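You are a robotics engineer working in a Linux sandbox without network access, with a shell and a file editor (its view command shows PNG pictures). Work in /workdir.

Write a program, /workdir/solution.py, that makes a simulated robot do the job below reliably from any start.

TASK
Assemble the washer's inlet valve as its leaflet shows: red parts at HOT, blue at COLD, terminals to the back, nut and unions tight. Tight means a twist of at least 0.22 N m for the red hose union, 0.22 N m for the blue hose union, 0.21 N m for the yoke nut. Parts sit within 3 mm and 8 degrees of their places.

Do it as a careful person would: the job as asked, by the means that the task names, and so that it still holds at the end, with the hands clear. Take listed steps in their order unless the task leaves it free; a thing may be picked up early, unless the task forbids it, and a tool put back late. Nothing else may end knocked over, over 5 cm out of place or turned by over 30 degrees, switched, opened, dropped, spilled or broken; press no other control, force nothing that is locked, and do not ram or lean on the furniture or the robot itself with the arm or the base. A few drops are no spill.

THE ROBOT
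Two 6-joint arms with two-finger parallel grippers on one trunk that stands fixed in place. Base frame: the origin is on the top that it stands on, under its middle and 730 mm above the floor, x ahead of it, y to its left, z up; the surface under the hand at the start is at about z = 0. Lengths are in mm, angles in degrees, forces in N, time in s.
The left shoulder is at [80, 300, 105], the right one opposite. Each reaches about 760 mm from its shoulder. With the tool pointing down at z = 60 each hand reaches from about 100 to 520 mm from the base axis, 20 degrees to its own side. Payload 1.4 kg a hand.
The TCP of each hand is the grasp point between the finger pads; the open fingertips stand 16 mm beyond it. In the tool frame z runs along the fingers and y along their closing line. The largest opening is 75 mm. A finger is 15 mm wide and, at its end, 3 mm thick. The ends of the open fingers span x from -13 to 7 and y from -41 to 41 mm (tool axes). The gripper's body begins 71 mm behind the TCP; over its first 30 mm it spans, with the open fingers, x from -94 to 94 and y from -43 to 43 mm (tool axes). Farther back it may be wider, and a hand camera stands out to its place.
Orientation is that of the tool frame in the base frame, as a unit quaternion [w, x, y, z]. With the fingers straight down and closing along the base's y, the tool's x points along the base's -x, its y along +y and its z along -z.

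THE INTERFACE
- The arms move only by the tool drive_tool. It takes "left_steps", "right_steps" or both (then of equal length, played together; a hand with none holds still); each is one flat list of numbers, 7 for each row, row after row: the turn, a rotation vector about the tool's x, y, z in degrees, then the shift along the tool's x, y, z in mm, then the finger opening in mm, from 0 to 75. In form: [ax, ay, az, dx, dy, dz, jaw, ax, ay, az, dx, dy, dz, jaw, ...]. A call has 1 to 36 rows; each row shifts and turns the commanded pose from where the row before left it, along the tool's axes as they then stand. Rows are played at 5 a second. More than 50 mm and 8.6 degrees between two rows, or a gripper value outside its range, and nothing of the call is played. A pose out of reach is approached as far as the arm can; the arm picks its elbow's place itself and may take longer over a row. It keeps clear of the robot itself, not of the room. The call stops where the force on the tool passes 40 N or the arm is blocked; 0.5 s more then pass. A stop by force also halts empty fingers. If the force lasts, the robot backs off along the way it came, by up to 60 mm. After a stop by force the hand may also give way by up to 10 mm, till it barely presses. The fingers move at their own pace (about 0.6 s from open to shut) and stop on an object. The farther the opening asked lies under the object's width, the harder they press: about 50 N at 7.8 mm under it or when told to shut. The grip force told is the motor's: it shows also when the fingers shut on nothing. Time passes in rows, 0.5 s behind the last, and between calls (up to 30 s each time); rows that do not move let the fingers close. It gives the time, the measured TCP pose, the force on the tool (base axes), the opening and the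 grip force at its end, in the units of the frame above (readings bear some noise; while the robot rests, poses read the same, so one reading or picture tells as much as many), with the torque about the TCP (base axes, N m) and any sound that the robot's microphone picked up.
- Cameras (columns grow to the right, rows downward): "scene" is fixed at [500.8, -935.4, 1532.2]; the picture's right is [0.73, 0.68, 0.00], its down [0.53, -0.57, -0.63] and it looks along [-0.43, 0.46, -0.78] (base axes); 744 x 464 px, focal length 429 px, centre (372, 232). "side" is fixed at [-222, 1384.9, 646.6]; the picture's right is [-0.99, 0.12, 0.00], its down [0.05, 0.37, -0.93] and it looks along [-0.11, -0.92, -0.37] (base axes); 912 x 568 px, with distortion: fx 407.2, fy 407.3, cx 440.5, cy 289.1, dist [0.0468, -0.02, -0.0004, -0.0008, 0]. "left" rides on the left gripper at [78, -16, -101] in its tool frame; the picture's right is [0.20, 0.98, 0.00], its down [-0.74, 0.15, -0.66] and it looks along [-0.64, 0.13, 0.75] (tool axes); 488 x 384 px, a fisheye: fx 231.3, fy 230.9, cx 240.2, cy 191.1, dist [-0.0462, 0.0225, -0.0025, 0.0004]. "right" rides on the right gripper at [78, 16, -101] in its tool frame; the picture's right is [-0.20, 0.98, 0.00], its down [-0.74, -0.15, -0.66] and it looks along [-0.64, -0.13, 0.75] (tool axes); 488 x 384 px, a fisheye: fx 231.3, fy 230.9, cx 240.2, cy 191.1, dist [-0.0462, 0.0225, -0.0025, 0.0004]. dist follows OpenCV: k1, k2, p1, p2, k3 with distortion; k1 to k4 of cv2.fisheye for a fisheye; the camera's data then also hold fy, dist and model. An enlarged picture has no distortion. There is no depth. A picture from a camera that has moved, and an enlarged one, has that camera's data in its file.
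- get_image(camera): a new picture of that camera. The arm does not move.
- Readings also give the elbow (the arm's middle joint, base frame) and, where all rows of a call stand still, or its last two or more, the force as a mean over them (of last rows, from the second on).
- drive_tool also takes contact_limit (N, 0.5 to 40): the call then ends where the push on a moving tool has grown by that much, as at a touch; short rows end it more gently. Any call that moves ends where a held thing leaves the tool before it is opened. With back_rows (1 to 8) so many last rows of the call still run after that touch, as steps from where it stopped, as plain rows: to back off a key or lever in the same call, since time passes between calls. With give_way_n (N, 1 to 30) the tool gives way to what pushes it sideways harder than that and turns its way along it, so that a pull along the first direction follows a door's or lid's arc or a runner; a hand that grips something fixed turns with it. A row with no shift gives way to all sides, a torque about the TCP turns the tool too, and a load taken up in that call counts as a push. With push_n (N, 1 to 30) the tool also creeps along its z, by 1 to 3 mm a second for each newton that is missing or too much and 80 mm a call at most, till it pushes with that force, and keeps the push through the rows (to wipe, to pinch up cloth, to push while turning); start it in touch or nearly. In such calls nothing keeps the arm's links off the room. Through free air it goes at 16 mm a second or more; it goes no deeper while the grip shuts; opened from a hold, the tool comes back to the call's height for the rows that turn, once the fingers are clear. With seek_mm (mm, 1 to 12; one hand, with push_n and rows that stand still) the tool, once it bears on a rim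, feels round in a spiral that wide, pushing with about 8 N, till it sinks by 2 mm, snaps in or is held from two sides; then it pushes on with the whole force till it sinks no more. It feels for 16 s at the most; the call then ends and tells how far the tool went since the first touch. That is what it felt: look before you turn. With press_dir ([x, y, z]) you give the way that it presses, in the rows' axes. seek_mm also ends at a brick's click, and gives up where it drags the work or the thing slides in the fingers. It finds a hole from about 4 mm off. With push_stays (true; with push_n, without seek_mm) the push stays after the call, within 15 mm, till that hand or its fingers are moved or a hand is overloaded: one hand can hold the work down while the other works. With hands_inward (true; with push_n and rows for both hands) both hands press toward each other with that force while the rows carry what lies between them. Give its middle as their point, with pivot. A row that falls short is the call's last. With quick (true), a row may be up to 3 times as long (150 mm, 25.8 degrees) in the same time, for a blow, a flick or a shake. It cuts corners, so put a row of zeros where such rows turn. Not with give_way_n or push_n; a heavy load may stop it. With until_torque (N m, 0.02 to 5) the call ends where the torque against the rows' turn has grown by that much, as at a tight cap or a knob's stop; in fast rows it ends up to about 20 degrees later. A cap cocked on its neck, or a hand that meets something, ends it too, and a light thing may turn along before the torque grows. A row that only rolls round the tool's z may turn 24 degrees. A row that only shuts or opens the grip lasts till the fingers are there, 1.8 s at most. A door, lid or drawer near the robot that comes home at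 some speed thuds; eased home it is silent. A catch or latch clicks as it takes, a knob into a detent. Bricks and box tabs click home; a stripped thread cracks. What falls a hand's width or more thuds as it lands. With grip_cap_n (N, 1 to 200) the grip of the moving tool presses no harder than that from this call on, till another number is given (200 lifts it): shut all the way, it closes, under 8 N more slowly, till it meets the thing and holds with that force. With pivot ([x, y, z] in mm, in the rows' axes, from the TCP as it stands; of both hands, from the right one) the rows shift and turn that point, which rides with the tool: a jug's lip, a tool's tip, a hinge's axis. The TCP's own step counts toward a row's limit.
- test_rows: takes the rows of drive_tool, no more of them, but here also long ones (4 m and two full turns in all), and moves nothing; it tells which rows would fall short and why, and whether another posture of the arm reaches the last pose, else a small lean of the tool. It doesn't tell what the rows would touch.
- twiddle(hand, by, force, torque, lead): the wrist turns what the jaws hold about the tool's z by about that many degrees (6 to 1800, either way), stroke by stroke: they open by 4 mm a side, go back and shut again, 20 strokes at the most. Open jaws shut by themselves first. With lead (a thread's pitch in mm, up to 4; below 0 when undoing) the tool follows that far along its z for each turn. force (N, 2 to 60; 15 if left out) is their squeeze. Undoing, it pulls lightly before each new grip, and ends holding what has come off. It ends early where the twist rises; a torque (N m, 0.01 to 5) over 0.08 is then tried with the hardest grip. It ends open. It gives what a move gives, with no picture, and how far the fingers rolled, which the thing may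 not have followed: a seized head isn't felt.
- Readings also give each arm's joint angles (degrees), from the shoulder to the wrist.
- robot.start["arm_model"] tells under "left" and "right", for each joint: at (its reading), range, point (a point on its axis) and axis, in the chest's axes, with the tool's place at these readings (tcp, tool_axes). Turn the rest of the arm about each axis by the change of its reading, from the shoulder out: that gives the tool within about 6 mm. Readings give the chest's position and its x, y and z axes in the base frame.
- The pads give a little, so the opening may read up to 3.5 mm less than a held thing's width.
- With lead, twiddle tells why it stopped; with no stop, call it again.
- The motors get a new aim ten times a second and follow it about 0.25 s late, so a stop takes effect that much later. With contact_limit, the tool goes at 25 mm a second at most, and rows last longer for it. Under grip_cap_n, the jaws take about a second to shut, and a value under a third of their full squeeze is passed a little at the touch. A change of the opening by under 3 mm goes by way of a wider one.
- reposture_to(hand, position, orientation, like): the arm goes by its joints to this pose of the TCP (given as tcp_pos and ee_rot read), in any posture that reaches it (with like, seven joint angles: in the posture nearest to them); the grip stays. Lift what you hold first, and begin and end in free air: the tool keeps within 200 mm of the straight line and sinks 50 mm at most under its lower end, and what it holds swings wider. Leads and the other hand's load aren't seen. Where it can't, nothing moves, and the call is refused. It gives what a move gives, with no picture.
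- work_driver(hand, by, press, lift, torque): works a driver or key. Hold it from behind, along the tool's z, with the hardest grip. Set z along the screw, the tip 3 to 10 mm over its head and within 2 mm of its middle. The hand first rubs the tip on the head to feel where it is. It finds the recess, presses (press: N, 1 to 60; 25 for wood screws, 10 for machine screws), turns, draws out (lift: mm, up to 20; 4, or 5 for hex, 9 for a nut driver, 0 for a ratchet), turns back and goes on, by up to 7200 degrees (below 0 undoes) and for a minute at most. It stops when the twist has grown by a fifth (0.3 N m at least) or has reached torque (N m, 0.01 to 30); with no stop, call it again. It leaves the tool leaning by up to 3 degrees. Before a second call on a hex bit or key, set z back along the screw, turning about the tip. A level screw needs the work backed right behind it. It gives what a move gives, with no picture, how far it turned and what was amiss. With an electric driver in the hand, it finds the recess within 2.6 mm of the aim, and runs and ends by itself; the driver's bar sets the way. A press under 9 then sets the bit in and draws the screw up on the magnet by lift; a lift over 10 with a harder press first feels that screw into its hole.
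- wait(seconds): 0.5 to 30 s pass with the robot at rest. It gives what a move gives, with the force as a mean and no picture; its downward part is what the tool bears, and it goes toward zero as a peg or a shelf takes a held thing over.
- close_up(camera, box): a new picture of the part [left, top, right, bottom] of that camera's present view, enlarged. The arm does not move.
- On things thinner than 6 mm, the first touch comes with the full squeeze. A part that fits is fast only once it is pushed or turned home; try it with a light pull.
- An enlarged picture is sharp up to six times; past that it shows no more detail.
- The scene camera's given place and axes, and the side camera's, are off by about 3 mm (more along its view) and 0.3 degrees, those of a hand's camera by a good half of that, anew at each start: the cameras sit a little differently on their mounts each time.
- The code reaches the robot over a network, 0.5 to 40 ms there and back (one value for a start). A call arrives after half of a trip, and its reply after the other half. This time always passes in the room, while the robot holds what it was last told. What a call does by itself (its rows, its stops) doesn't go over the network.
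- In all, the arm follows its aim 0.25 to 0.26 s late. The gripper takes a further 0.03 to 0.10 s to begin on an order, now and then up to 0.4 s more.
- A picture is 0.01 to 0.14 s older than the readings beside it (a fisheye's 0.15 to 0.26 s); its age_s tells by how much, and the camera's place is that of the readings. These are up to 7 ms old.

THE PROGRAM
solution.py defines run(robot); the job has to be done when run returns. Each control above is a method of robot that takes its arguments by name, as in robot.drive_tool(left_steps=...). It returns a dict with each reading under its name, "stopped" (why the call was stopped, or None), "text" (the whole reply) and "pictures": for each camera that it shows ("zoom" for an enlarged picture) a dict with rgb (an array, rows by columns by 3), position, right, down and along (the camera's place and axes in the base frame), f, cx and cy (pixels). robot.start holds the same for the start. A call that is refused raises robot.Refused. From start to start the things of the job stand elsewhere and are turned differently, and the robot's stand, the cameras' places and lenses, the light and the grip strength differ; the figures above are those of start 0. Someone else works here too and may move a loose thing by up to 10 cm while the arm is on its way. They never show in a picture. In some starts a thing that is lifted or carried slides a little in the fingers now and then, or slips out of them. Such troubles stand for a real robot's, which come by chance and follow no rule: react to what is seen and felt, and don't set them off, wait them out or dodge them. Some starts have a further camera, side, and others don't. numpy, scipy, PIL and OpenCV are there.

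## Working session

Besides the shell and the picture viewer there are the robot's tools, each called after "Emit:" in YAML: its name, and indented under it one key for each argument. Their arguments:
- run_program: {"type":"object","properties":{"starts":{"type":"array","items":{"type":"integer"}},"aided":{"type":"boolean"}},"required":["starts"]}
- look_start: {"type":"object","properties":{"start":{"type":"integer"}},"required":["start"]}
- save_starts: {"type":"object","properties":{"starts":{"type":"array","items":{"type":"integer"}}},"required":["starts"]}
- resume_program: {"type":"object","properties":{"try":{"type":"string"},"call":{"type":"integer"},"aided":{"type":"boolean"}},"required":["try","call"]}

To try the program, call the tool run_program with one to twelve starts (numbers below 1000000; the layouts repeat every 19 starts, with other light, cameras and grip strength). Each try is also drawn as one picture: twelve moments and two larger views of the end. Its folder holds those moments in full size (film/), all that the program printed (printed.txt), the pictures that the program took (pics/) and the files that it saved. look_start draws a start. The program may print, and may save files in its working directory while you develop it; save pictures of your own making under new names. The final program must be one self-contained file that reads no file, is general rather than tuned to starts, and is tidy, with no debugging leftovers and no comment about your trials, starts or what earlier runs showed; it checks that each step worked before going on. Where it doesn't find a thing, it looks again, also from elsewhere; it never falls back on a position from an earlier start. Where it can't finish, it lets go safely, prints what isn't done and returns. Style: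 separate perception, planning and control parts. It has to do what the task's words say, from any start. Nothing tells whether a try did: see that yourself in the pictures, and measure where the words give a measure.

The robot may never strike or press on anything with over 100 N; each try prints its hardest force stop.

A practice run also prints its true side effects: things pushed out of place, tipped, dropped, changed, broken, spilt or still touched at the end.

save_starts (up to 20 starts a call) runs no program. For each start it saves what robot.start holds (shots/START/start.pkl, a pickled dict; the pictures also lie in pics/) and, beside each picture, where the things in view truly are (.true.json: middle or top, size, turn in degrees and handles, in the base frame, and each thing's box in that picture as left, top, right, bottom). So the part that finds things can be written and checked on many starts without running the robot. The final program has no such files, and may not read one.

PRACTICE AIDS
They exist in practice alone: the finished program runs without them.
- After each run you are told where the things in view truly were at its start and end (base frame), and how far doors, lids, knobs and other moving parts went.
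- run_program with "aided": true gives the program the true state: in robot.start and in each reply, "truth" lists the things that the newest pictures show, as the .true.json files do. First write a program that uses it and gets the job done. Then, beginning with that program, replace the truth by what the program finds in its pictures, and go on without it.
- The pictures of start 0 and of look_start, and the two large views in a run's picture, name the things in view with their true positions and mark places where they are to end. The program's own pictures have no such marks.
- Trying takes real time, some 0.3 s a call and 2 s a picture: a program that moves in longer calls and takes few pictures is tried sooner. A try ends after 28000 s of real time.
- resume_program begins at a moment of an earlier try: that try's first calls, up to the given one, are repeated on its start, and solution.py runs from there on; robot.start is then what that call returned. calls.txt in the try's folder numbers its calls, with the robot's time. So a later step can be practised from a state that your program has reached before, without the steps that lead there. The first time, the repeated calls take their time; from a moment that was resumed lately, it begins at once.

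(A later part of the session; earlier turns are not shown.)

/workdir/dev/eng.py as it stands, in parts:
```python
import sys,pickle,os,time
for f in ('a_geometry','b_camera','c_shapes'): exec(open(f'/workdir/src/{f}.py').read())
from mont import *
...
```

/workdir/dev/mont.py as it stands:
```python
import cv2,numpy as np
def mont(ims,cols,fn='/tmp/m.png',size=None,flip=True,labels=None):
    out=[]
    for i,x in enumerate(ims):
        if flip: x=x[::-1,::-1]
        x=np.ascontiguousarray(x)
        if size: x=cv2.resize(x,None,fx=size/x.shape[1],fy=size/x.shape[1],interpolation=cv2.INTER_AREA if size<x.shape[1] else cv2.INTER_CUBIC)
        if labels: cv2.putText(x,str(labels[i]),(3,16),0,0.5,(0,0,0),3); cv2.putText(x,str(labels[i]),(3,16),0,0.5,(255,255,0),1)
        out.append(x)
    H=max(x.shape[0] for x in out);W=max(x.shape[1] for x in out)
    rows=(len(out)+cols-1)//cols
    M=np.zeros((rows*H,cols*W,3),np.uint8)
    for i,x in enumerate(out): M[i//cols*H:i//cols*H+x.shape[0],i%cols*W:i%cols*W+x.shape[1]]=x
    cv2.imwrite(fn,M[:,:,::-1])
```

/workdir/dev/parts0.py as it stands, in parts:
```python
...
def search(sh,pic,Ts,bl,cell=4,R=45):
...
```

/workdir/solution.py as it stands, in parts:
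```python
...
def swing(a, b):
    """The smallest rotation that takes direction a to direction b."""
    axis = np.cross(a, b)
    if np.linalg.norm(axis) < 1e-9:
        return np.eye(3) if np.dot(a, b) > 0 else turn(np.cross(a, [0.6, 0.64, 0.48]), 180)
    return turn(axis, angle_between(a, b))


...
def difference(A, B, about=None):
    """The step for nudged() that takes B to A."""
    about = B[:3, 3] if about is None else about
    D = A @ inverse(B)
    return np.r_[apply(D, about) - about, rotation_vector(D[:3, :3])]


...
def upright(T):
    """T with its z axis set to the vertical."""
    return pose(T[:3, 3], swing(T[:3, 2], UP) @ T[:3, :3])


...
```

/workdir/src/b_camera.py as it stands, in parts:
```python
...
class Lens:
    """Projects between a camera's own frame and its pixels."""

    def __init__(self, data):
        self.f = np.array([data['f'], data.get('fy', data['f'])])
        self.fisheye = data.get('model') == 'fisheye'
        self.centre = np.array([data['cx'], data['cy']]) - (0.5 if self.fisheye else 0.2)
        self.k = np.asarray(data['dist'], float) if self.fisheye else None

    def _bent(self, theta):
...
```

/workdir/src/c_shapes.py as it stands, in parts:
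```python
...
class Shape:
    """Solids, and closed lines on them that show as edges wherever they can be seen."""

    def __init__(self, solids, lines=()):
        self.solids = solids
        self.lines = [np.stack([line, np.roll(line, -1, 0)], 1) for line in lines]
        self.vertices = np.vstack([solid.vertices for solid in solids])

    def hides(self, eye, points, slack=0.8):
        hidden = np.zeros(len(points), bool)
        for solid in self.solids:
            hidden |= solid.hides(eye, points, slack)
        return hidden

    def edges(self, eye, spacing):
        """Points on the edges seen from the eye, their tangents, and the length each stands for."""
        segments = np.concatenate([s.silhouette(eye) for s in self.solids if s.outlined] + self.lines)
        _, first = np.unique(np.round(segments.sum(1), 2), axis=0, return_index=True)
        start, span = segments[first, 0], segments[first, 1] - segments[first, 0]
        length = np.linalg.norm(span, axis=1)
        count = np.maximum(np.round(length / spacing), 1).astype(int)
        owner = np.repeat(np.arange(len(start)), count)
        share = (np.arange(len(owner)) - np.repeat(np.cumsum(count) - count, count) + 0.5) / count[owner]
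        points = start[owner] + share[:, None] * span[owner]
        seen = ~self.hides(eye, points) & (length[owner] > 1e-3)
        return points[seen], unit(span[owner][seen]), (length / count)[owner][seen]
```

```bash
cd /workdir && head -100 runs/009_start4/printed.txt | cut -c1-130
```

```text
go err [-0.1 -0.   0.8] [-0.11  0.55 -0.02] F [-4.8, 0.1, -2.1] t 2.0 None
tiny err [-0.   -0.    0.89] [-0.11  0.55 -0.02] F [-3.6, -0.2, -0.9] t 2.7 None
tiny err [-0.    0.    0.88] [-0.11  0.55 -0.02] F [-4.2, 0.4, -0.4] t 3.4 None
tiny err [-0.   -0.    0.87] [-0.11  0.55 -0.02] F [-3.8, -0.1, 0.0] t 4.1 None
tiny err [ 0.1  -0.    0.86] [-0.11  0.55 -0.02] F [-2.5, 0.0, -1.2] t 4.8 None
tiny err [ 0.1  -0.    0.85] [-0.11  0.55 -0.02] F [-2.4, 0.4, -0.5] t 5.6 None
tiny err [0.1  0.   0.84] [-0.11  0.42 -0.02] F [-3.0, -0.1, -1.1] t 6.3 None
tiny err [0.1  0.1  0.83] [-0.11  0.42 -0.02] F [-2.4, -0.6, -1.4] t 7.0 None
tiny err [0.2  0.1  0.82] [-0.11  0.42 -0.02] F [-2.7, 0.6, -0.1] t 7.7 None
z-.1 err [0.2  0.1  0.92] [-0.11  0.42 -0.02] F [-2.0, -0.7, 0.5] t 8.4 None
z-.1 err [0.1  0.2  0.02] [-0.11  0.42 -0.02] F [1.4, -0.9, 0.7] t 9.2 None
z-.1 err [0.1  0.2  0.02] [-0.11  0.55 -0.02] F [1.8, 0.4, 0.3] t 9.9 None
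z-.1 err [-0.    0.2   0.12] [-0.11  0.55 -0.02] F [1.7, 0.0, 2.0] t 10.6 None
z-.1 err [-0.4  -0.7  -0.98] [0.   0.42 0.  ] F [4.9, 0.0, 0.8] t 11.3 None
z-.1 err [-0.4  -0.7  -1.28] [0.  0.3 0. ] F [3.5, -0.6, 0.6] t 12.0 None
z-.1 err [-0.4  -0.7  -1.18] [0.  0.3 0. ] F [4.6, 0.2, 0.1] t 12.8 None
z-.1 err [-0.5  -0.7  -1.08] [0.  0.3 0. ] F [3.9, 0.6, 0.7] t 13.5 None
z-.1 still5 err [-0.5  -0.7  -0.88] [0.  0.3 0. ] F [2.9, 0.3, 1.6] t 15.2 None
z-.1 still5 err [-0.8  -0.3  -1.28] [0.  0.3 0. ] F [4.3, -0.9, 1.1] t 16.9 None
z-.1 still5 err [-0.9  -0.3  -1.18] [0.  0.3 0. ] F [3.3, 0.0, -0.2] t 18.6 None
z-.1 still5 err [-0.7   0.2  -1.08] [-0.02  0.3   0.11] F [-1.2, -0.6, -0.1] t 20.4 None
z-.1 still5 err [-0.6   0.2  -0.98] [-0.02  0.3   0.11] F [-1.1, 0.1, -0.3] t 22.1 None
z-.1 still5 err [-0.6   0.2  -0.78] [-0.02  0.3   0.11] F [-0.9, -0.1, 0.0] t 23.8 None
z-.1 still5 err [-0.2  -0.3  -0.38] [0.   0.19 0.  ] F [-2.3, 0.0, -1.5] t 25.5 None
z-.1 still5 err [ 0.1   0.2  -0.18] [0.   0.08 0.  ] F [-3.5, 0.1, 0.0] t 27.2 None
8x z-.1 err [-0.   -0.1   0.02] [0.   0.08 0.  ] F [2.6, -0.5, 1.1] t 29.4 None
8x z-.1 err [ 0.2  -0.1  -0.28] [0.   0.08 0.  ] F [2.3, 0.0, 0.8] t 31.5 None
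8x z-.1 err [-0.   -0.4  -0.58] [0.   0.19 0.  ] F [2.3, 0.6, 0.7] t 33.6 None
8x z-.1 err [0.2  0.4  0.42] [0.   0.08 0.  ] F [-3.0, 0.8, -0.8] t 35.7 None
8x z-.1 err [ 1.1  -0.4   0.62] [0.   0.08 0.  ] F [1.4, 0.1, 2.1] t 37.8 None
8x z-.1 err [ 1.5  -1.7   1.52] [ 0.04 -0.04 -0.23] F [-1.3, 0.5, 0.7] t 39.9 None
8x z-.1 err [ 1.9  -0.4   0.82] [ 0.   -0.04  0.  ] F [-1.4, 0.9, 0.4] t 42.1 None
8x z-.1 err [2.4  0.   0.92] [ 0.   -0.04  0.  ] F [0.1, -0.4, 1.7] t 44.2 None
z-.1 limit err [2.   0.3  0.32] [-0.02  0.08  0.11] F [2.2, -0.4, 1.7] t 44.9 None
z-.1 limit err [1.9  0.4  0.32] [-0.02  0.08  0.11] F [1.9, -0.7, 0.9] t 45.6 None
z-.1 limit err [1.9  0.4  0.42] [-0.02  0.08  0.11] F [1.0, -0.2, 0.5] t 46.3 None
z-.1 limit err [1.9  0.4  0.52] [-0.02  0.08  0.11] F [1.0, -0.1, 1.0] t 47.1 None
z-.1 limit err [1.5  0.6  0.32] [-0.02  0.19  0.11] F [3.6, 0.5, 1.1] t 47.8 None
z-.1 limit err [ 1.6  -0.4   0.42] [0.   0.19 0.  ] F [0.2, -0.9, -0.6] t 48.5 None
z-.1 limit err [ 1.6  -0.4   0.52] [0.   0.08 0.  ] F [0.4, 0.4, 0.6] t 49.2 None
z-.1 limit err [ 1.4  -0.1   0.12] [0.   0.19 0.  ] F [3.3, -0.7, 1.2] t 49.9 None
x+.3 err [1.4  0.   0.12] [0.   0.19 0.  ] F [0.3, -0.5, -1.1] t 50.7 None
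x+.3 err [1.9  0.   0.52] [0.   0.08 0.  ] F [-3.9, -0.4, -0.7] t 51.4 None
x+.3 err [1.6  0.2  0.52] [0.   0.08 0.  ] F [-3.1, 0.1, -0.9] t 52.1 None
x+.3 err [1.4  0.2  0.52] [ 0.   -0.04  0.  ] F [-3.2, -0.3, -0.9] t 52.8 None
x+.3 err [ 2.8  -0.5   1.12] [ 0.   -0.15  0.  ] F [-4.2, 0.6, -1.2] t 53.5 None
x+.3 err [ 2.5  -0.5   1.12] [ 0.   -0.15  0.  ] F [-4.4, 0.0, -0.8] t 54.3 None
x+.3 err [ 2.3  -0.5   1.12] [ 0.   -0.15  0.  ] F [-4.3, -0.6, -0.8] t 55.0 None
x+.3 err [ 3.7  -0.5   1.82] [ 0.02 -0.28 -0.11] F [-4.1, -0.4, -1.7] t 55.7 None
y+.3 err [ 2.9  -0.8   0.72] [ 0.02 -0.17 -0.11] F [1.1, -0.2, 0.2] t 56.4 None
y+.3 err [ 4.2  -0.7   1.42] [ 0.   -0.28  0.  ] F [2.2, -0.4, 0.2] t 57.3 None
y+.3 err [ 4.4  -0.6   0.92] [ 0.   -0.28  0.  ] F [-4.5, -0.1, -2.0] t 58.0 None
y+.3 err [ 4.5  -0.9   0.92] [ 0.   -0.28  0.  ] F [-3.6, -0.5, -1.6] t 58.8 None
y+.3 err [ 3.9  -0.9   0.62] [-0.02 -0.28  0.11] F [1.5, 0.2, 1.8] t 59.5 None
y+.3 err [ 4.4  -1.    0.92] [-0.02 -0.28  0.11] F [-3.5, -0.4, -1.3] t 60.2 None
y+.3 err [ 4.4  -0.8   0.92] [-0.02 -0.28  0.11] F [1.3, -1.3, 0.6] t 60.9 None
y+.3 err [ 4.6  -0.2   1.02] [-0.04 -0.28  0.23] F [-2.6, -1.1, -1.1] t 61.6 None
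up6 err [ 4.1  -0.6   0.02] [-0.02 -0.15  0.11] F [-1.9, 0.0, -1.2] t 62.4 None
down6 err [ 3.4  -1.1   1.52] [-0.02 -0.04  0.11] F [-0.5, 0.0, -0.6] t 64.1 None
up6 err [ 4.2  -0.4  -0.78] [-0.04 -0.17  0.23] F [-2.6, -0.6, -2.0] t 64.8 None
down6 err [ 3.7  -0.5   3.02] [-0.02 -0.04  0.11] F [-1.5, 0.1, 0.6] t 66.5 None
up6 err [3.9  0.4  0.02] [-0.04 -0.04  0.23] F [-2.5, 0.1, -2.5] t 67.2 None
down6 err [2.8  0.4  1.02] [-0.04  0.19  0.23] F [-2.5, -0.9, -1.2] t 69.0 None
up6 err [ 3.5   0.6  -0.58] [-0.04 -0.04  0.23] F [-3.2, -0.5, -1.7] t 69.7 None
down6 err [ 4.   -0.1   2.82] [-0.02 -0.04  0.11] F [0.3, 0.5, 0.6] t 71.4 None
up6 err [4.7  0.1  0.02] [-0.02 -0.15  0.11] F [-2.7, 0.3, -2.2] t 72.1 None
down6 err [ 3.2  -1.    2.02] [0.   0.19 0.  ] F [-2.1, 0.4, 0.9] t 73.8 None
up6 err [ 5.2  -0.1   1.22] [-0.02 -0.28  0.11] F [-4.0, -0.2, -0.3] t 74.6 None
down6 err [ 4.2  -0.    2.52] [-0.02 -0.04  0.11] F [0.6, -0.4, 0.7] t 76.3 None
up6 err [5.3  0.4  1.62] [-0.02 -0.17  0.11] F [-2.6, -0.4, -1.3] t 77.0 None
down6 err [4.2  0.3  3.62] [0.09 0.08 0.13] F [2.1, 1.3, 1.0] t 78.7 None
up6 err [ 5.4  -1.    2.12] [ 0.13 -0.17 -0.09] F [-2.6, 0.2, -1.3] t 79.4 None
down6 err [ 4.   -0.1   2.52] [0.11 0.08 0.02] F [1.2, 0.0, 1.4] t 81.2 None
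up6 err [5.9  0.2  2.52] [ 0.11 -0.28  0.02] F [-4.1, -0.1, -1.4] t 81.9 None
down6 limit err [5.1  0.1  3.82] [ 0.11 -0.04  0.02] F [0.4, -0.1, 1.9] t 82.6 None
up6 err [5.8  0.2  2.32] [ 0.09 -0.15  0.13] F [-3.4, 0.0, -2.0] t 83.4 None
down6 limit err [5.   0.4  2.82] [ 0.09 -0.04  0.13] F [2.7, 0.1, 1.2] t 84.1 None
up6 err [5.5  0.3  1.12] [ 0.09 -0.04  0.13] F [-2.7, -0.5, -2.3] t 84.8 None
down6 limit err [4.8  0.4  4.22] [ 0.09 -0.04  0.13] F [2.6, 0.3, 1.6] t 85.6 None
up6 err [ 5.9  -0.    2.92] [ 0.11 -0.15  0.02] F [-2.3, 0.2, -1.9] t 86.3 None
down6 limit err [3.6  0.1  1.82] [0.11 0.19 0.02] F [5.6, -0.8, 1.0] t 87.1 None
up6 err [ 4.3  -0.1   0.42] [ 0.11 -0.04  0.02] F [-1.0, 0.1, -0.8] t 87.8 None
down6 limit err [ 4.9  -0.7   3.22] [ 0.11 -0.15  0.02] F [2.8, 0.4, 1.6] t 88.6 None
up6 err [ 5.   -0.    1.52] [ 0.11 -0.15  0.02] F [-1.7, 0.2, -0.3] t 89.3 None
down6 limit err [ 4.9  -0.1   4.32] [ 0.11 -0.04  0.02] F [2.1, -0.6, 1.4] t 90.0 None
up6 err [5.2  0.7  2.42] [ 0.09 -0.04  0.13] F [-3.6, -0.1, -1.8] t 90.8 None
down6 limit err [3.4  0.6  2.02] [0.09 0.19 0.13] F [3.7, 0.2, 0.9] t 91.5 None
up6 err [4.5  0.4  2.22] [ 0.09 -0.04  0.13] F [-0.3, 0.1, -1.7] t 92.2 None
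down6 limit err [4.1  0.5  4.72] [0.09 0.08 0.13] F [1.3, 0.3, 0.8] t 93.0 None
repost err [-0.6  -0.4  -1.38] [0.11 0.3  0.02] F [4.1, -0.3, 0.7] t 93.8 None
repost err [-0.6  -0.4  -1.48] [0.11 0.3  0.02] F [5.4, -0.5, 0.6] t 94.5 None
repost err [-0.7  -0.4  -1.58] [0.11 0.3  0.02] F [3.9, 0.3, -0.4] t 95.2 None
repost err [-0.7  -0.4  -1.68] [0.11 0.3  0.02] F [4.0, -0.5, 0.7] t 95.9 None
repost err [-0.7  -0.4  -1.78] [0.11 0.3  0.02] F [4.1, 0.3, 1.2] t 96.6 None
repost err [-0.7  -0.4  -1.88] [0.11 0.3  0.02] F [3.9, -0.3, 1.6] t 97.3 None
repost err [-0.7  -0.4  -1.98] [0.11 0.3  0.02] F [4.5, -0.3, 0.0] t 98.1 None
repost err [-0.2  -0.4  -1.38] [0.11 0.19 0.02] F [0.0, 0.1, -1.3] t 98.8 None
z-.1 err [-0.7  -0.1  -1.28] [0.11 0.19 0.02] F [2.4, -0.9, -0.5] t 99.5 None
z-.1 err [-0.7  -0.1  -1.18] [0.11 0.19 0.02] F [3.4, -0.1, 0.2] t 100.2 None
z-.1 err [-0.7  -0.1  -1.08] [0.11 0.19 0.02] F [3.5, 0.7, 0.7] t 100.9 None
```

```bash
cd /workdir/dev && python3 -c "
from mont import *
import pickle
L=pickle.load(open('../runs/006_start7/log.pkl','rb'))
def crop(i,s=300,dx=0,dy=0):
    x=L[i]['zooms'][0]['rgb'][::-1,::-1]; return cv2.getRectSubPix(np.ascontiguousarray(x),(s,s),(244+dx,244+dy))
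ims=[crop(1,240,0,-60),crop(3,240,0,-80),crop(5,330,30,-70),crop(6,330,50,-70),crop(24,360,40,10),crop(29,260,40,-70),crop(8,260,40,-80),crop(35,380,10,-20),crop(16,330,-60,-80),crop(38,220,20,-90),crop(27,380,0,-50),crop(10,220,40,-60)]
mont(ims,4,size=480,flip=False)
"
```

```text
(no output)
```

View /tmp/m.png

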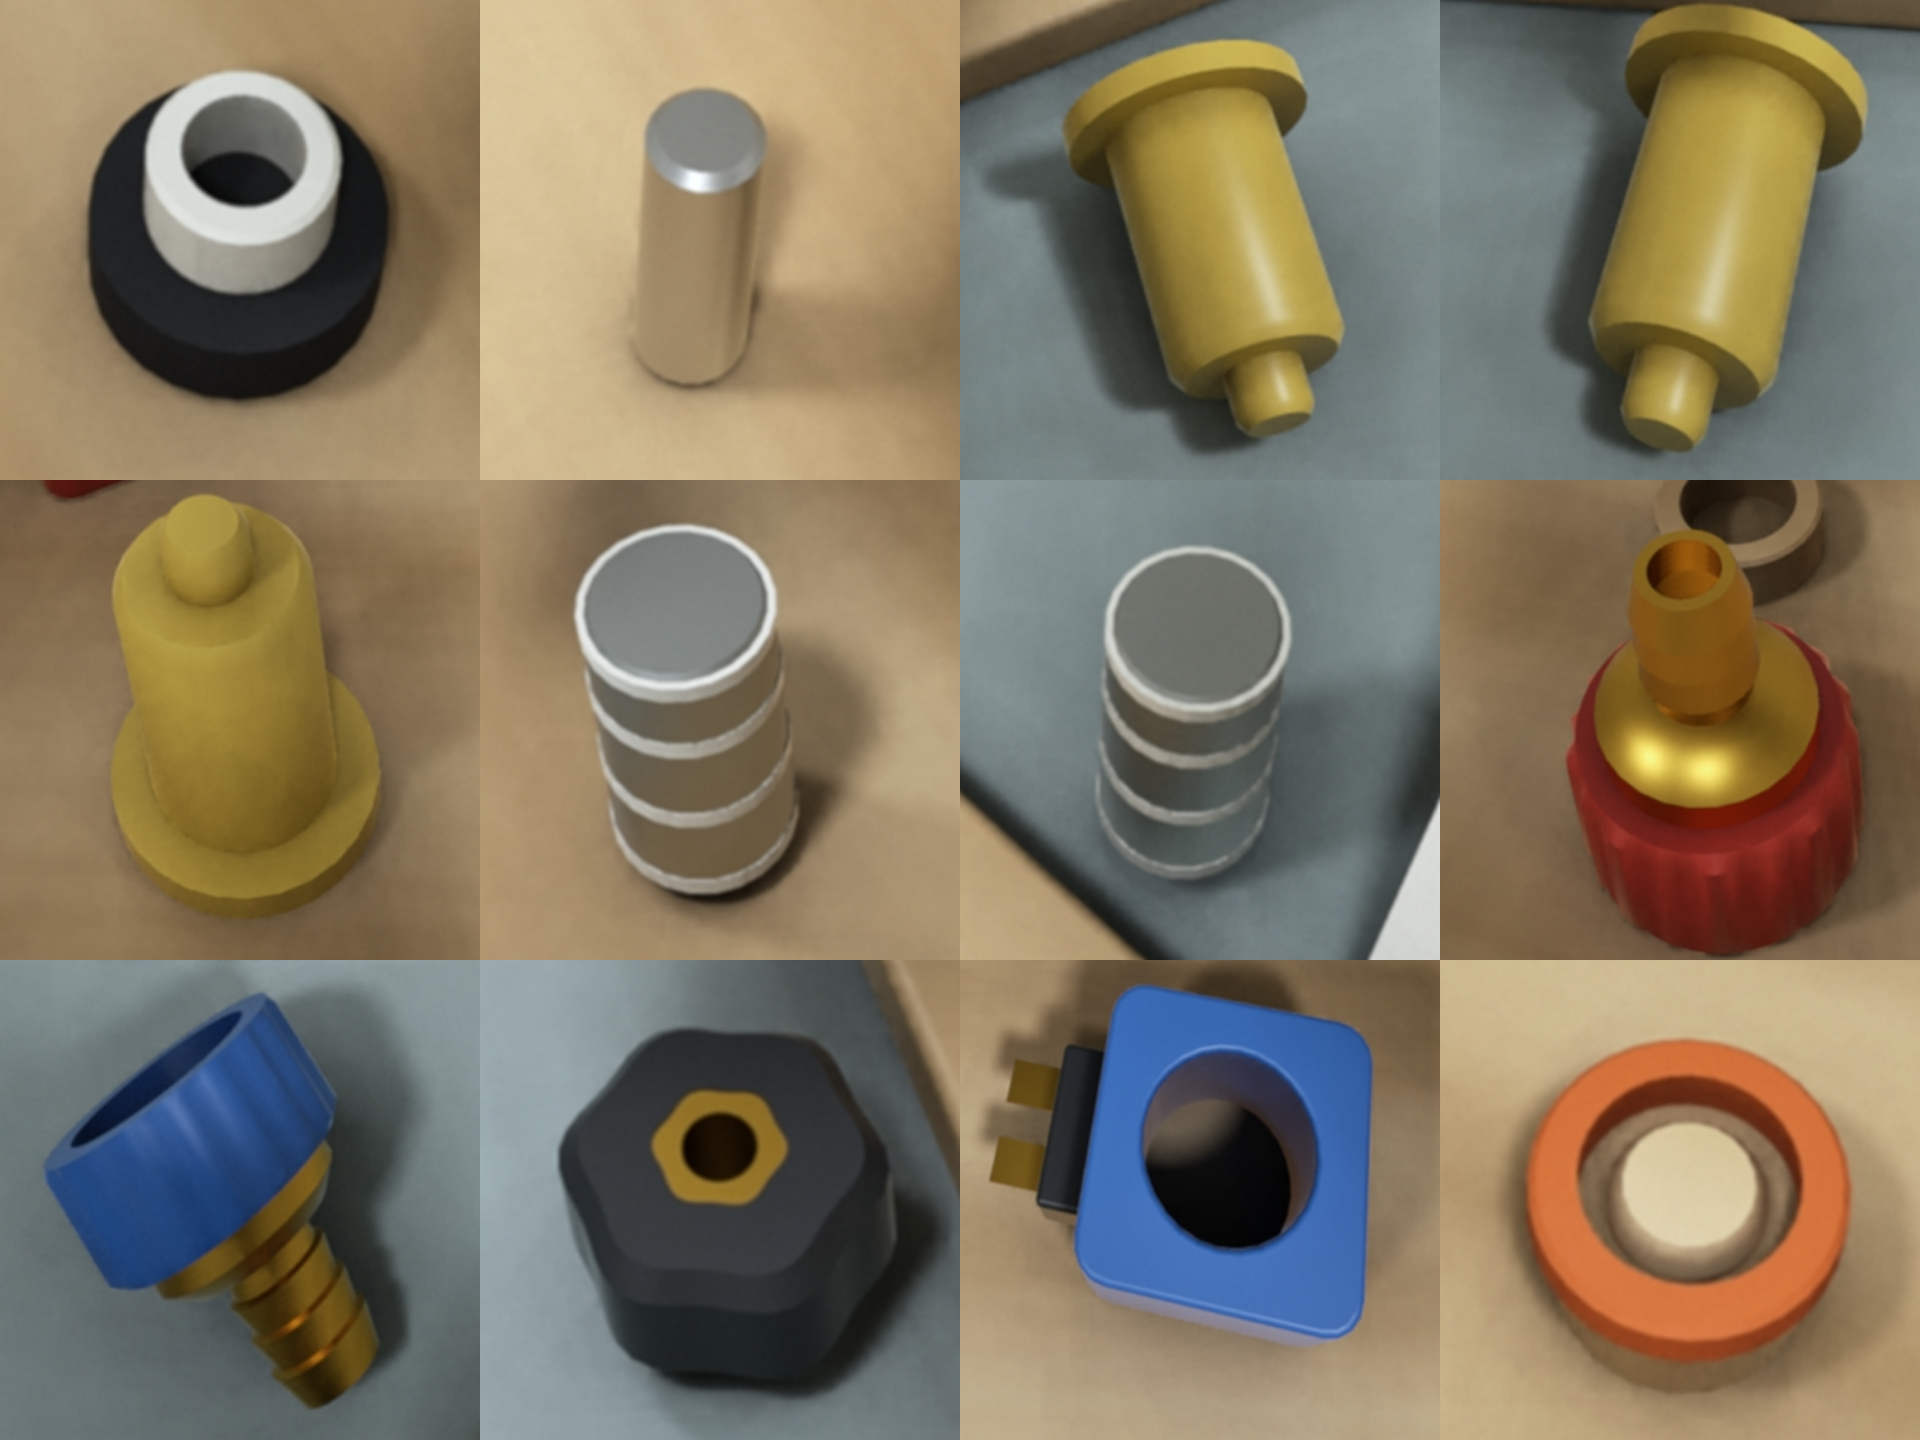

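```bash
cd /workdir && df -h . | tail -1 && ls runs/006_start7/pics | head -5 && mkdir -p old && cp -r src old/src0 && sed -i 's#/workdir/src/#/workdir/old/src0/#' dev/eng.py && rm src/* 
cat > src/a_geometry.py <<'EOF'
import cv2
import numpy as np
from scipy.optimize import least_squares
from scipy.spatial.transform import Rotation

# =============================================================================
# Geometry: poses are 4 x 4 matrices, singly or in stacks; units are mm and degrees
# =============================================================================

UP = np.array([0.0, 0.0, 1.0])
DOWN = np.diag([-1.0, 1.0, -1.0])


def norm(v):
    return np.linalg.norm(v, axis=-1)


def unit(v):
    v = np.asarray(v, float)
    return v / np.maximum(norm(v), 1e-12)[..., None]


def sin(degrees):
    return np.sin(np.radians(degrees))


def cos(degrees):
    return np.cos(np.radians(degrees))


def arctan(y, x):
    return np.degrees(np.arctan2(y, x))


def wrap(degrees, period=360.0):
    return (degrees + period / 2) % period - period / 2


def heading(v):
    return arctan(v[..., 1], v[..., 0])


def angle_between(a, b):
    return arctan(norm(np.cross(a, b)), np.sum(a * b, -1))


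def rotation(vector):
    angle = norm(vector)[..., None, None]
    K = np.cross(np.eye(3), unit(vector)[..., None, :])
    return np.eye(3) + sin(angle) * K + (1 - cos(angle)) * K @ K


def rotation_vector(R):
    return Rotation.from_matrix(R.reshape(-1, 3, 3)).as_rotvec(degrees=True).reshape(R.shape[:-1])


def turn(axis, degrees):
    """The rotation about 'x', 'y' or 'z'."""
    return rotation(np.multiply.outer(degrees, np.eye(3)['xyz'.index(axis)]))


def swing(a, b):
    """The smallest rotation that takes direction a to direction b."""
    return rotation(unit(np.cross(a, b) + [1e-9, 0, 0]) * angle_between(a, b)[..., None])


def pose(position=(0, 0, 0), R=np.eye(3)):
    T = np.zeros(np.broadcast_shapes(np.shape(position)[:-1], np.shape(R)[:-2]) + (4, 4))
    T[..., :3, :3], T[..., :3, 3], T[..., 3, 3] = R, position, 1
    return T


def spin(degrees):
    return pose(R=turn('z', degrees))


def rotate(R, vector):
    return (R[..., :3, :3] @ np.asarray(vector, float)[..., None])[..., 0]


def inverse(T):
    R = T[..., :3, :3].swapaxes(-1, -2)
    return pose(-rotate(R, T[..., :3, 3]), R)


def apply(T, points):
    """Points of the frame T in the outer frame; for a stack of poses, one set of points each."""
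    shift = T[:3, 3] if T.ndim == 2 else T[..., None, :3, 3]
    return np.asarray(points, float) @ T[..., :3, :3].swapaxes(-1, -2) + shift


def shifted(T, shift):
    return pose(shift) @ T


def raised(T, height):
    return shifted(T, np.multiply.outer(height, UP))


def nudged(T, step):
    """T after a step (shift, rotation vector) along the outer axes, turned about its own origin."""
    return pose(T[..., :3, 3] + step[..., :3], rotation(step[..., 3:]) @ T[..., :3, :3])


def difference(A, B):
    """The step for nudged() that takes B to A."""
    turned = A[..., :3, :3] @ B[..., :3, :3].swapaxes(-1, -2)
    return np.concatenate([A[..., :3, 3] - B[..., :3, 3], rotation_vector(turned)], -1)


def upright(T):
    """T with its z axis set to the vertical."""
    return pose(T[..., :3, 3], swing(T[..., :3, 2], UP) @ T[..., :3, :3])


def tilt(T):
    return angle_between(T[..., :3, 2], UP)


EOF
cat > src/b_shapes.py <<'EOF'
# =============================================================================
# Models: solids, and the edges that they show from an eye
# =============================================================================

class Solid:
    """A closed mesh through rings of points, each counter-clockwise, going up on its outside."""

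    def __init__(self, rings, paint=None):
        self.rings, self.paint = np.asarray(rings, float), paint
        count, n = self.rings.shape[:2]
        i, j, ends = np.arange(n), (np.arange(n) + 1) % n, np.full(n, count * n)
        faces = [(ends, j, i), (ends + 1, ends - n + i, ends - n + j)]
        for k in range(0, (count - 1) * n, n):
            faces += [(k + i, k + j, k + n + j), (k + i, k + n + j, k + n + i)]
        faces = np.hstack(faces).T
        self.vertices = np.vstack([self.rings.reshape(-1, 3), self.rings[[0, -1]].mean(1)])
        self.corners = a, b, c = self.vertices[faces.T]
        self.normals = np.cross(b - a, c - a)
        self.middle = (self.vertices.min(0) + self.vertices.max(0)) / 2
        self.radius = norm(self.vertices - self.middle).max()
        sides = np.sort(np.stack([faces, np.roll(faces, 1, 1)], -1).reshape(-1, 2))
        order = np.lexsort(sides.T)
        self.edges, self.edge_faces = sides[order[::2]], (order // 3).reshape(-1, 2)

    def facing(self, eye):
        return np.sum(self.normals * (eye - self.corners[0]), 1) > 0

    def silhouette(self, eye):
        front = self.facing(eye)[self.edge_faces]
        return self.vertices[self.edges[front[:, 0] != front[:, 1]]]

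    def hides(self, eye, points, slack):
        hidden = np.zeros(len(points), bool)
        rays, length = unit(points - eye), norm(points - eye)
        near = np.flatnonzero(np.sum((self.middle - eye) ** 2) - (rays @ (self.middle - eye)) ** 2 < self.radius ** 2)
        if len(near):
            front = self.facing(eye)
            a, b, c = self.corners[:, front] - eye
            i, j = np.nonzero((rays[near] @ np.cross([b, c, a], [a, b, c]).swapaxes(1, 2) > 0).all(0))
            normals = self.normals[front][j]
            depth = np.sum(a[j] * normals, 1) / np.sum(rays[near[i]] * normals, 1)
            hidden[near[i[depth < length[near[i]] - slack]]] = True
        return hidden

    def surface(self, spacing):
        """Points spread evenly over the surface, and their normals."""
        area = np.cumsum(norm(self.normals)) / 2
        index = np.arange(int(area[-1] / spacing ** 2) + 1) + 0.5
        face = np.searchsorted(area, index / len(index) * area[-1])
        u, v = np.sqrt(index * 0.7549 % 1)[:, None], (index * 0.5698 % 1)[:, None]
        a, b, c = self.corners[:, face]
        return a + u * (b - a) + u * v * (c - b), unit(self.normals[face])


def circle(radius, z, x=0.0, y=0.0, lobes=0.0):
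    a = np.arange(0, 360, 10)
    radius = 1.0025 * radius + lobes * cos(6 * a)
    return np.column_stack([x + radius * cos(a), y + radius * sin(a), np.full(len(a), float(z))])


def rounded(half_x, half_y, corner, z, x=0.0, y=0.0):
    points = [(sx * (half_x - corner) + corner * cos(a), sy * (half_y - corner) + corner * sin(a), 0.0)
              for k, (sx, sy) in enumerate([(1, 1), (-1, 1), (-1, -1), (1, -1)])
              for a in 90 * k + np.linspace(0, 90, 6 if corner else 1)]
    return np.array(points) + [x, y, z]


def lathe(profile, paint=None, x=0.0, y=0.0):
    return Solid([circle(r, z, x, y) for r, z in profile], paint)


def box(xs, ys, zs, paint=None, corner=0.0):
    return Solid([rounded(np.ptp(xs) / 2, np.ptp(ys) / 2, corner, z, np.mean(xs), np.mean(ys)) for z in zs], paint)


def rod(start, end, radius):
    T = pose(start, swing(UP, end - start))
    return Solid([apply(T, circle(radius, z)[::4]) for z in (-radius, norm(end - start) + radius)])


class Shape:
    """Solids, and closed lines on them that show as edges wherever they can be seen."""

    def __init__(self, solids, lines=()):
        self.solids = solids
        self.lines = [np.stack([line, np.roll(line, -1, 0)], 1) for line in lines]
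        self.vertices = np.vstack([solid.vertices for solid in solids])
        self.middle = (self.vertices.min(0) + self.vertices.max(0)) / 2
        self.radius = norm(self.vertices - self.middle).max()

    def hides(self, eye, points, slack=0.8):
        return np.any([solid.hides(eye, points, slack) for solid in self.solids], 0)

    def edges(self, eye, spacing):
        """Points on the edges seen from the eye, their tangents, and the length each stands for."""
        segments = np.concatenate([solid.silhouette(eye) for solid in self.solids] + self.lines)
        _, first = np.unique(np.round(segments.sum(1) @ [1.0, 0.713, 0.377], 3), return_index=True)
        start, span = segments[first, 0], segments[first, 1] - segments[first, 0]
        length = norm(span)
        count = np.maximum(np.round(length / spacing), 1).astype(int)
        owner = np.repeat(np.arange(len(start)), count)
        share = (np.arange(len(owner)) - np.repeat(np.cumsum(count) - count, count) + 0.5) / count[owner]
        points = start[owner] + share[:, None] * span[owner]
        seen = ~self.hides(eye, points) & (length[owner] > 1e-3)
        return points[seen], unit(span[owner][seen]), (length / count)[owner][seen]

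    def cloud(self, spacing):
        return np.vstack([solid.surface(spacing)[0] for solid in self.solids])


EOF
cat > src/c_robot_model.py <<'EOF'
# =============================================================================
# Models: the robot
# =============================================================================

SIDES = {'left': 1, 'right': -1}
SHOULDER_OUT, SHOULDER_Z, ELBOW_ZERO = 20.0, 105.0, 13.75
LINKS = np.array([264.0, 252.25, 74.0])
WRIST_TO_TCP = np.array([44.0, 0.0, 166.3])
JOINT_LIMITS = np.array([[-148, 148], [-88, 118], [28, 175], [-88, 88], [-88, 88], [-118, 118]])
WIDE_OPEN = 75.0

# Cross-sections of a finger in the tool frame: z, its span in x, its span beyond half the opening.
FINGER = [(-48.0, (-70.8, 7.2), (3.0, 22.6)), (-38.4, (-53.3, 7.2), (2.5, 18.6)),
          (-11.4, (-28.5, 7.0), (0.66, 7.5)), (15.6, (-5.2, 6.8), (-0.06, 2.83))]
PALM = Shape([box((-94, 8), (-46, 46), (-100, -50)), box((-84, -4), (-40, 40), (-200, -100))])


def arm_base(side):
    return np.array([60.0, 300.0 * side, 0.0])


def link_slopes(q):
    return np.cumsum(q[..., 1:4], -1) - [0, ELBOW_ZERO, 0]


def joint_points(side, q):
    """The shoulder, the elbow, the end of the forearm and the middle of the wrist."""
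    slopes = link_slopes(q)
    links = np.stack([LINKS * sin(slopes), 0 * slopes, LINKS * cos(slopes)], -1)
    points = np.cumsum(np.insert(links, 0, [SHOULDER_OUT, 0, SHOULDER_Z], -2), -2)
    return apply(pose(arm_base(side), turn('z', q[..., 0])), points)


def forward(side, q):
    R = turn('z', q[..., 0]) @ turn('y', link_slopes(q)[..., 2]) @ turn('x', q[..., 4]) @ turn('z', q[..., 5])
    return pose(joint_points(side, q)[..., 3, :] + R @ WRIST_TO_TCP, R)


def joints(side, T):
    """The joint angles for a tool pose; out of reach, the elbow comes out past its limit."""
    wrist = T[..., :3, 3] - rotate(T, WRIST_TO_TCP) - arm_base(side)
    swivel = heading(wrist)
    R = turn('z', -swivel) @ T[..., :3, :3]
    slope = arctan(R[..., 0, 2], R[..., 2, 2]) % 360
    out = norm(wrist[..., :2]) - SHOULDER_OUT - LINKS[2] * sin(slope)
    up = wrist[..., 2] - SHOULDER_Z - LINKS[2] * cos(slope)
    upper, fore = LINKS[:2]
    bend = np.degrees(np.arccos(np.clip((out ** 2 + up ** 2 - upper ** 2 - fore ** 2) / (2 * upper * fore), -1, 1)))
    shoulder = arctan(out, up) - arctan(fore * sin(bend), upper + fore * cos(bend))
    return np.stack([swivel, shoulder, bend + ELBOW_ZERO, slope - shoulder - bend - ELBOW_ZERO,
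                     arctan(-R[..., 1, 2], norm(R[..., 1, :2])), arctan(R[..., 1, 0], R[..., 1, 1])], -1)


def joint_room(q):
    """How far the joints are from the nearest limit."""
    return np.minimum(q - JOINT_LIMITS[:, 0], JOINT_LIMITS[:, 1] - q).min(-1)


def weight_torques(q):
    """Roughly what the arm's own weight puts on each joint, in N m."""
    slopes = link_slopes(q)
    levers = LINKS * sin(slopes) / 1000
    wrist = 10 * (levers[..., 2] + 0.056 * sin(slopes[..., 2]) * cos(q[..., 4]))
    elbow = wrist + 18 * levers[..., 1]
    sideways = 0.56 * cos(slopes[..., 2]) * -sin(q[..., 4])
    return np.stack([0 * wrist, elbow + 28 * levers[..., 0], elbow, wrist, sideways, 0 * wrist], -1)


def fingers(opening, margin=0.0):
    return Shape([Solid([rounded(np.ptp(xs) / 2 + margin, np.ptp(ys) / 2 + margin, 0, z + margin,
                                 np.mean(xs), side * (opening / 2 + np.mean(ys))) for z, xs, ys in FINGER])
                  for side in (1, -1)])


EOF
cat > src/e_pictures.py <<'EOF'
# =============================================================================
# Perception: views, and fitting a shape to the edges in them
# =============================================================================

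class Lens:
    """Projects between a camera's own frame and its pixels."""

    def __init__(self, data):
        self.f = np.array([data['f'], data.get('fy', data['f'])])
        self.fisheye = data.get('model') == 'fisheye'
        self.centre = np.array([data['cx'], data['cy']]) - (0.5 if self.fisheye else 0.2)
        self.k = np.asarray(data['dist'], float) if self.fisheye else None

    def _bent(self, theta):
        return theta * np.polyval(np.r_[self.k[::-1], 1.0], theta ** 2)

    def project(self, points):
        xy, z = points[..., :2], points[..., 2:]
        if not self.fisheye:
            return self.centre + self.f * xy / np.maximum(z, 1e-3)
        return self.centre + self.f * unit(xy) * self._bent(np.arctan2(norm(xy)[..., None], z))

    def rays(self, pixels):
        xy = (np.asarray(pixels, float) - self.centre) / self.f
        if not self.fisheye:
            return unit(np.concatenate([xy, np.ones_like(xy[..., :1])], -1))
        theta = r = norm(xy)[..., None]
        for _ in range(8):
            theta = theta + r - self._bent(theta)
        return np.concatenate([unit(xy) * np.sin(theta), np.cos(theta)], -1)


def lab_colours(rgb):
    return cv2.cvtColor(rgb.astype(np.float32) / 255, cv2.COLOR_RGB2Lab)


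def colour_gradients(lab, blur):
    """The x and y gradients of lightness and of the two colour channels."""
    smooth = np.dstack([cv2.GaussianBlur(lab[..., 0], (0, 0), blur),
                        cv2.GaussianBlur(lab[..., 1:], (0, 0), max(blur, 1.2))])
    return [cv2.Sobel(smooth, cv2.CV_32F, dx, 1 - dx, scale=0.125) for dx in (1, 0)]


def saturating(strength, half):
    return strength ** 2 / (strength ** 2 + half ** 2)


class View:
    """A picture, where its camera stood, and the (shape, pose) pairs that may block its sight."""

    def __init__(self, data, camera, blockers):
        self.rgb, self.lens = np.asarray(data['rgb']), Lens(data)
        self.camera, self.blockers = camera, blockers
        rows, columns = np.indices(self.rgb.shape[:2])
        lit = np.hypot(columns - self.lens.centre[0], rows - self.lens.centre[1]) < 236
        self.valid = cv2.erode(np.uint8(lit | (not self.lens.fisheye)), np.ones((5, 5)), borderValue=0)
        self._gradients = {}

    @property
    def eye(self):
        return self.camera[:3, 3]

    def project(self, points):
        return self.lens.project(apply(inverse(self.camera), points))

    def rays(self, pixels):
        return rotate(self.camera, self.lens.rays(pixels))

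    def on_level(self, pixels, z):
        rays = self.rays(pixels)
        return self.eye + rays * (z - self.eye[2]) / np.minimum(rays[..., 2:], -1e-3)

    def scale(self, point):
        """Pixels per mm at a point."""
        return self.lens.f[0] / norm(point - self.eye)

    def shows(self, points):
        pixels = np.clip(np.round(self.project(points)), 0, np.array(self.valid.shape[::-1]) - 1).astype(int)
        seen = (self.valid[pixels[:, 1], pixels[:, 0]] > 0) & ((points - self.eye) @ self.camera[:3, 2] > 10)
        for shape, T in self.blockers:
            back = inverse(T)
            seen[seen] = ~shape.hides(apply(back, self.eye), apply(back, points[seen]))
        return seen

    def outline(self, shape, T, spacing):
        """The visible edges of a shape: points, their pixels, normals there, and lengths in pixels."""
        points, tangents, lengths = shape.edges(apply(inverse(T), self.eye), spacing)
        points, tangents = apply(T, points), rotate(T, tangents)
        seen = self.shows(points)
        pixels = self.project(points[seen])
        along = (self.project(points[seen] + 0.01 * tangents[seen]) - pixels) / 0.01
        return points[seen], pixels, unit(along) @ [[0, 1], [-1, 0]], norm(along) * lengths[seen]

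    def edges_across(self, pixels, normals, reach):
        """Along each normal: where edges lie, and how clear each is, from 0 to 1."""
        blur = 0.7 if reach < 5 else 1.2
        if blur not in self._gradients:
            self._gradients[blur] = colour_gradients(lab_colours(self.rgb), blur)
        step = np.clip(reach / 10, 0.25, 1.0)
        offsets = np.arange(-2 * reach, 2 * reach + step, step)
        x, y = np.float32(pixels.T[..., None] + offsets * normals.T[..., None])
        gx, gy = (cv2.remap(g, x, y, cv2.INTER_CUBIC) for g in self._gradients[blur])
        nx, ny = np.float32(normals.T[..., None, None])
        across = norm(gx * nx + gy * ny) * cv2.remap(self.valid, x, y, cv2.INTER_NEAREST)
        strength = np.maximum(across - norm(gy * nx - gx * ny), 0)[:, 1:-1]
        before, here, after = across[:, :-2], across[:, 1:-1], across[:, 2:]
        peak = (here > before) & (here >= after)
        places = offsets[1:-1] + peak * step * (before - after) / np.minimum(2 * (before + after - 2 * here), -1e-6)
        return places, peak * saturating(strength, 2.0)


class EdgeSearch:
    """The edges of one view that lie near a shape's outline, and how a step of the shape moves that."""

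    def __init__(self, view, shape, T, reach):
        scale = view.scale(apply(T, shape.middle))
        self.reach = np.clip(reach * scale, 2.0, 24.0)
        self.points, pixels, normals, lengths = view.outline(shape, T, max(8 / scale, shape.radius / 40))
        self.weights = np.minimum(lengths / 8, 1)
        moved = view.project(self.points[:, None] + 0.01 * np.eye(3)) - pixels[:, None]
        slopes = np.sum(moved * normals[:, None], 2) / 0.01
        self.jacobian = np.c_[slopes, np.radians(np.cross(self.points - T[:3, 3], slopes))]
        if len(pixels):
            self.places, self.clarity = view.edges_across(pixels, normals, self.reach)

    def pull(self, step, narrowing):
        """Where the edges draw each outline point after a step, how firmly, and how well it lies on one."""
        spread = max(self.reach * narrowing, 0.6)
        shares = self.clarity * np.exp(-0.5 * ((self.places - (self.jacobian @ step)[:, None]) / spread) ** 2)
        total = shares.sum(1)
        firmness = self.weights * total / (total + 0.15) / spread ** 2
        return (shares * self.places).sum(1) / (total + 1e-9), firmness, shares.max(1)


class Fit:
    """The pose at which a shape best lies on the edges in some views.

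    doubt is the covariance of the guess; reaches tell how far edges are sought, pass by pass.
    score is the share of the outline that lies on edges; information is the inverse covariance.
    """

    def __init__(self, shape, guess, views, doubt, reaches=(2.0, 1.0, 0.5, 0.3), start=None):
        self.pose, self.score = guess if start is None else start, 0.0
        self.information = prior = np.linalg.inv(doubt)
        for reach in reaches:
            searches = [EdgeSearch(view, shape, self.pose, reach) for view in views]
            searches = [search for search in searches if search.weights.sum() > 3]
            if not searches:
                self.score = 0.0
                return
            J, step = np.vstack([search.jacobian for search in searches]), np.zeros(6)
            held_back = prior @ difference(guess, self.pose)
            for narrowing in np.geomspace(1, 0.25, 7):
                targets, firmness, matches = np.hstack([search.pull(step, narrowing) for search in searches])
                self.information = (J.T * firmness) @ J + prior
                step = np.linalg.solve(self.information, (J.T * firmness) @ targets + held_back)
            self.pose = nudged(self.pose, step)
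            self.score = np.average(matches, weights=np.hstack([search.weights for search in searches]))


def doubt(shift, angle, axes=np.eye(3)):
    """The covariance of a pose from its standard deviations along and about some axes."""
    basis = np.kron(np.eye(2), axes[:3, :3])
    return basis @ np.diag(np.r_[np.broadcast_to(shift, 3), np.broadcast_to(angle, 3)] ** 2.0) @ basis.T


EOF
python3 -c "
import pickle;print(pickle.load(open('/tmp/vp2.pkl','rb')))"
```

```text
/dev/vda        252G  1.8G   80G   3% /
000_left.json
000_left.png
000_right.json
000_right.png
000_scene.json
{'hx': 55.98579545179277, 'hy': 77.91660587800344, 'cr': 9.88415128526255, 'sx': 30, 'sy': 40, 'sr': 13.732540272982108, 'ix': -30, 'iy': 45, 'ring': 17.98446486298335, 'iz': 22.663356352286986, 'bore': 9.645038724010885, 'ir': 13.18670804381808, 'pr': 6.845918308662979, 'pz': 37.584551904432246, 'stud': 2.9, 'sz': 60.64840412738, 'px0': -73.18795831199061, 'px1': 73.45980270191023, 'py': 114.38230341744823, 'plz': -25.342063830883934, 'neck': 12.36671473484122, 'ringz': 0.8734293882021114, 'tz': 10.418188100599663, 'px': 74.16550463372738, 'pth': 0.622898856382671, 'fil': 0.2856140317298494, 'ch': 1.1160263878775973, 'tabz': 3, 'tabx': 11, 'taby': 97, 'plz2': -26.827103787938857, 'fl': -7}
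```

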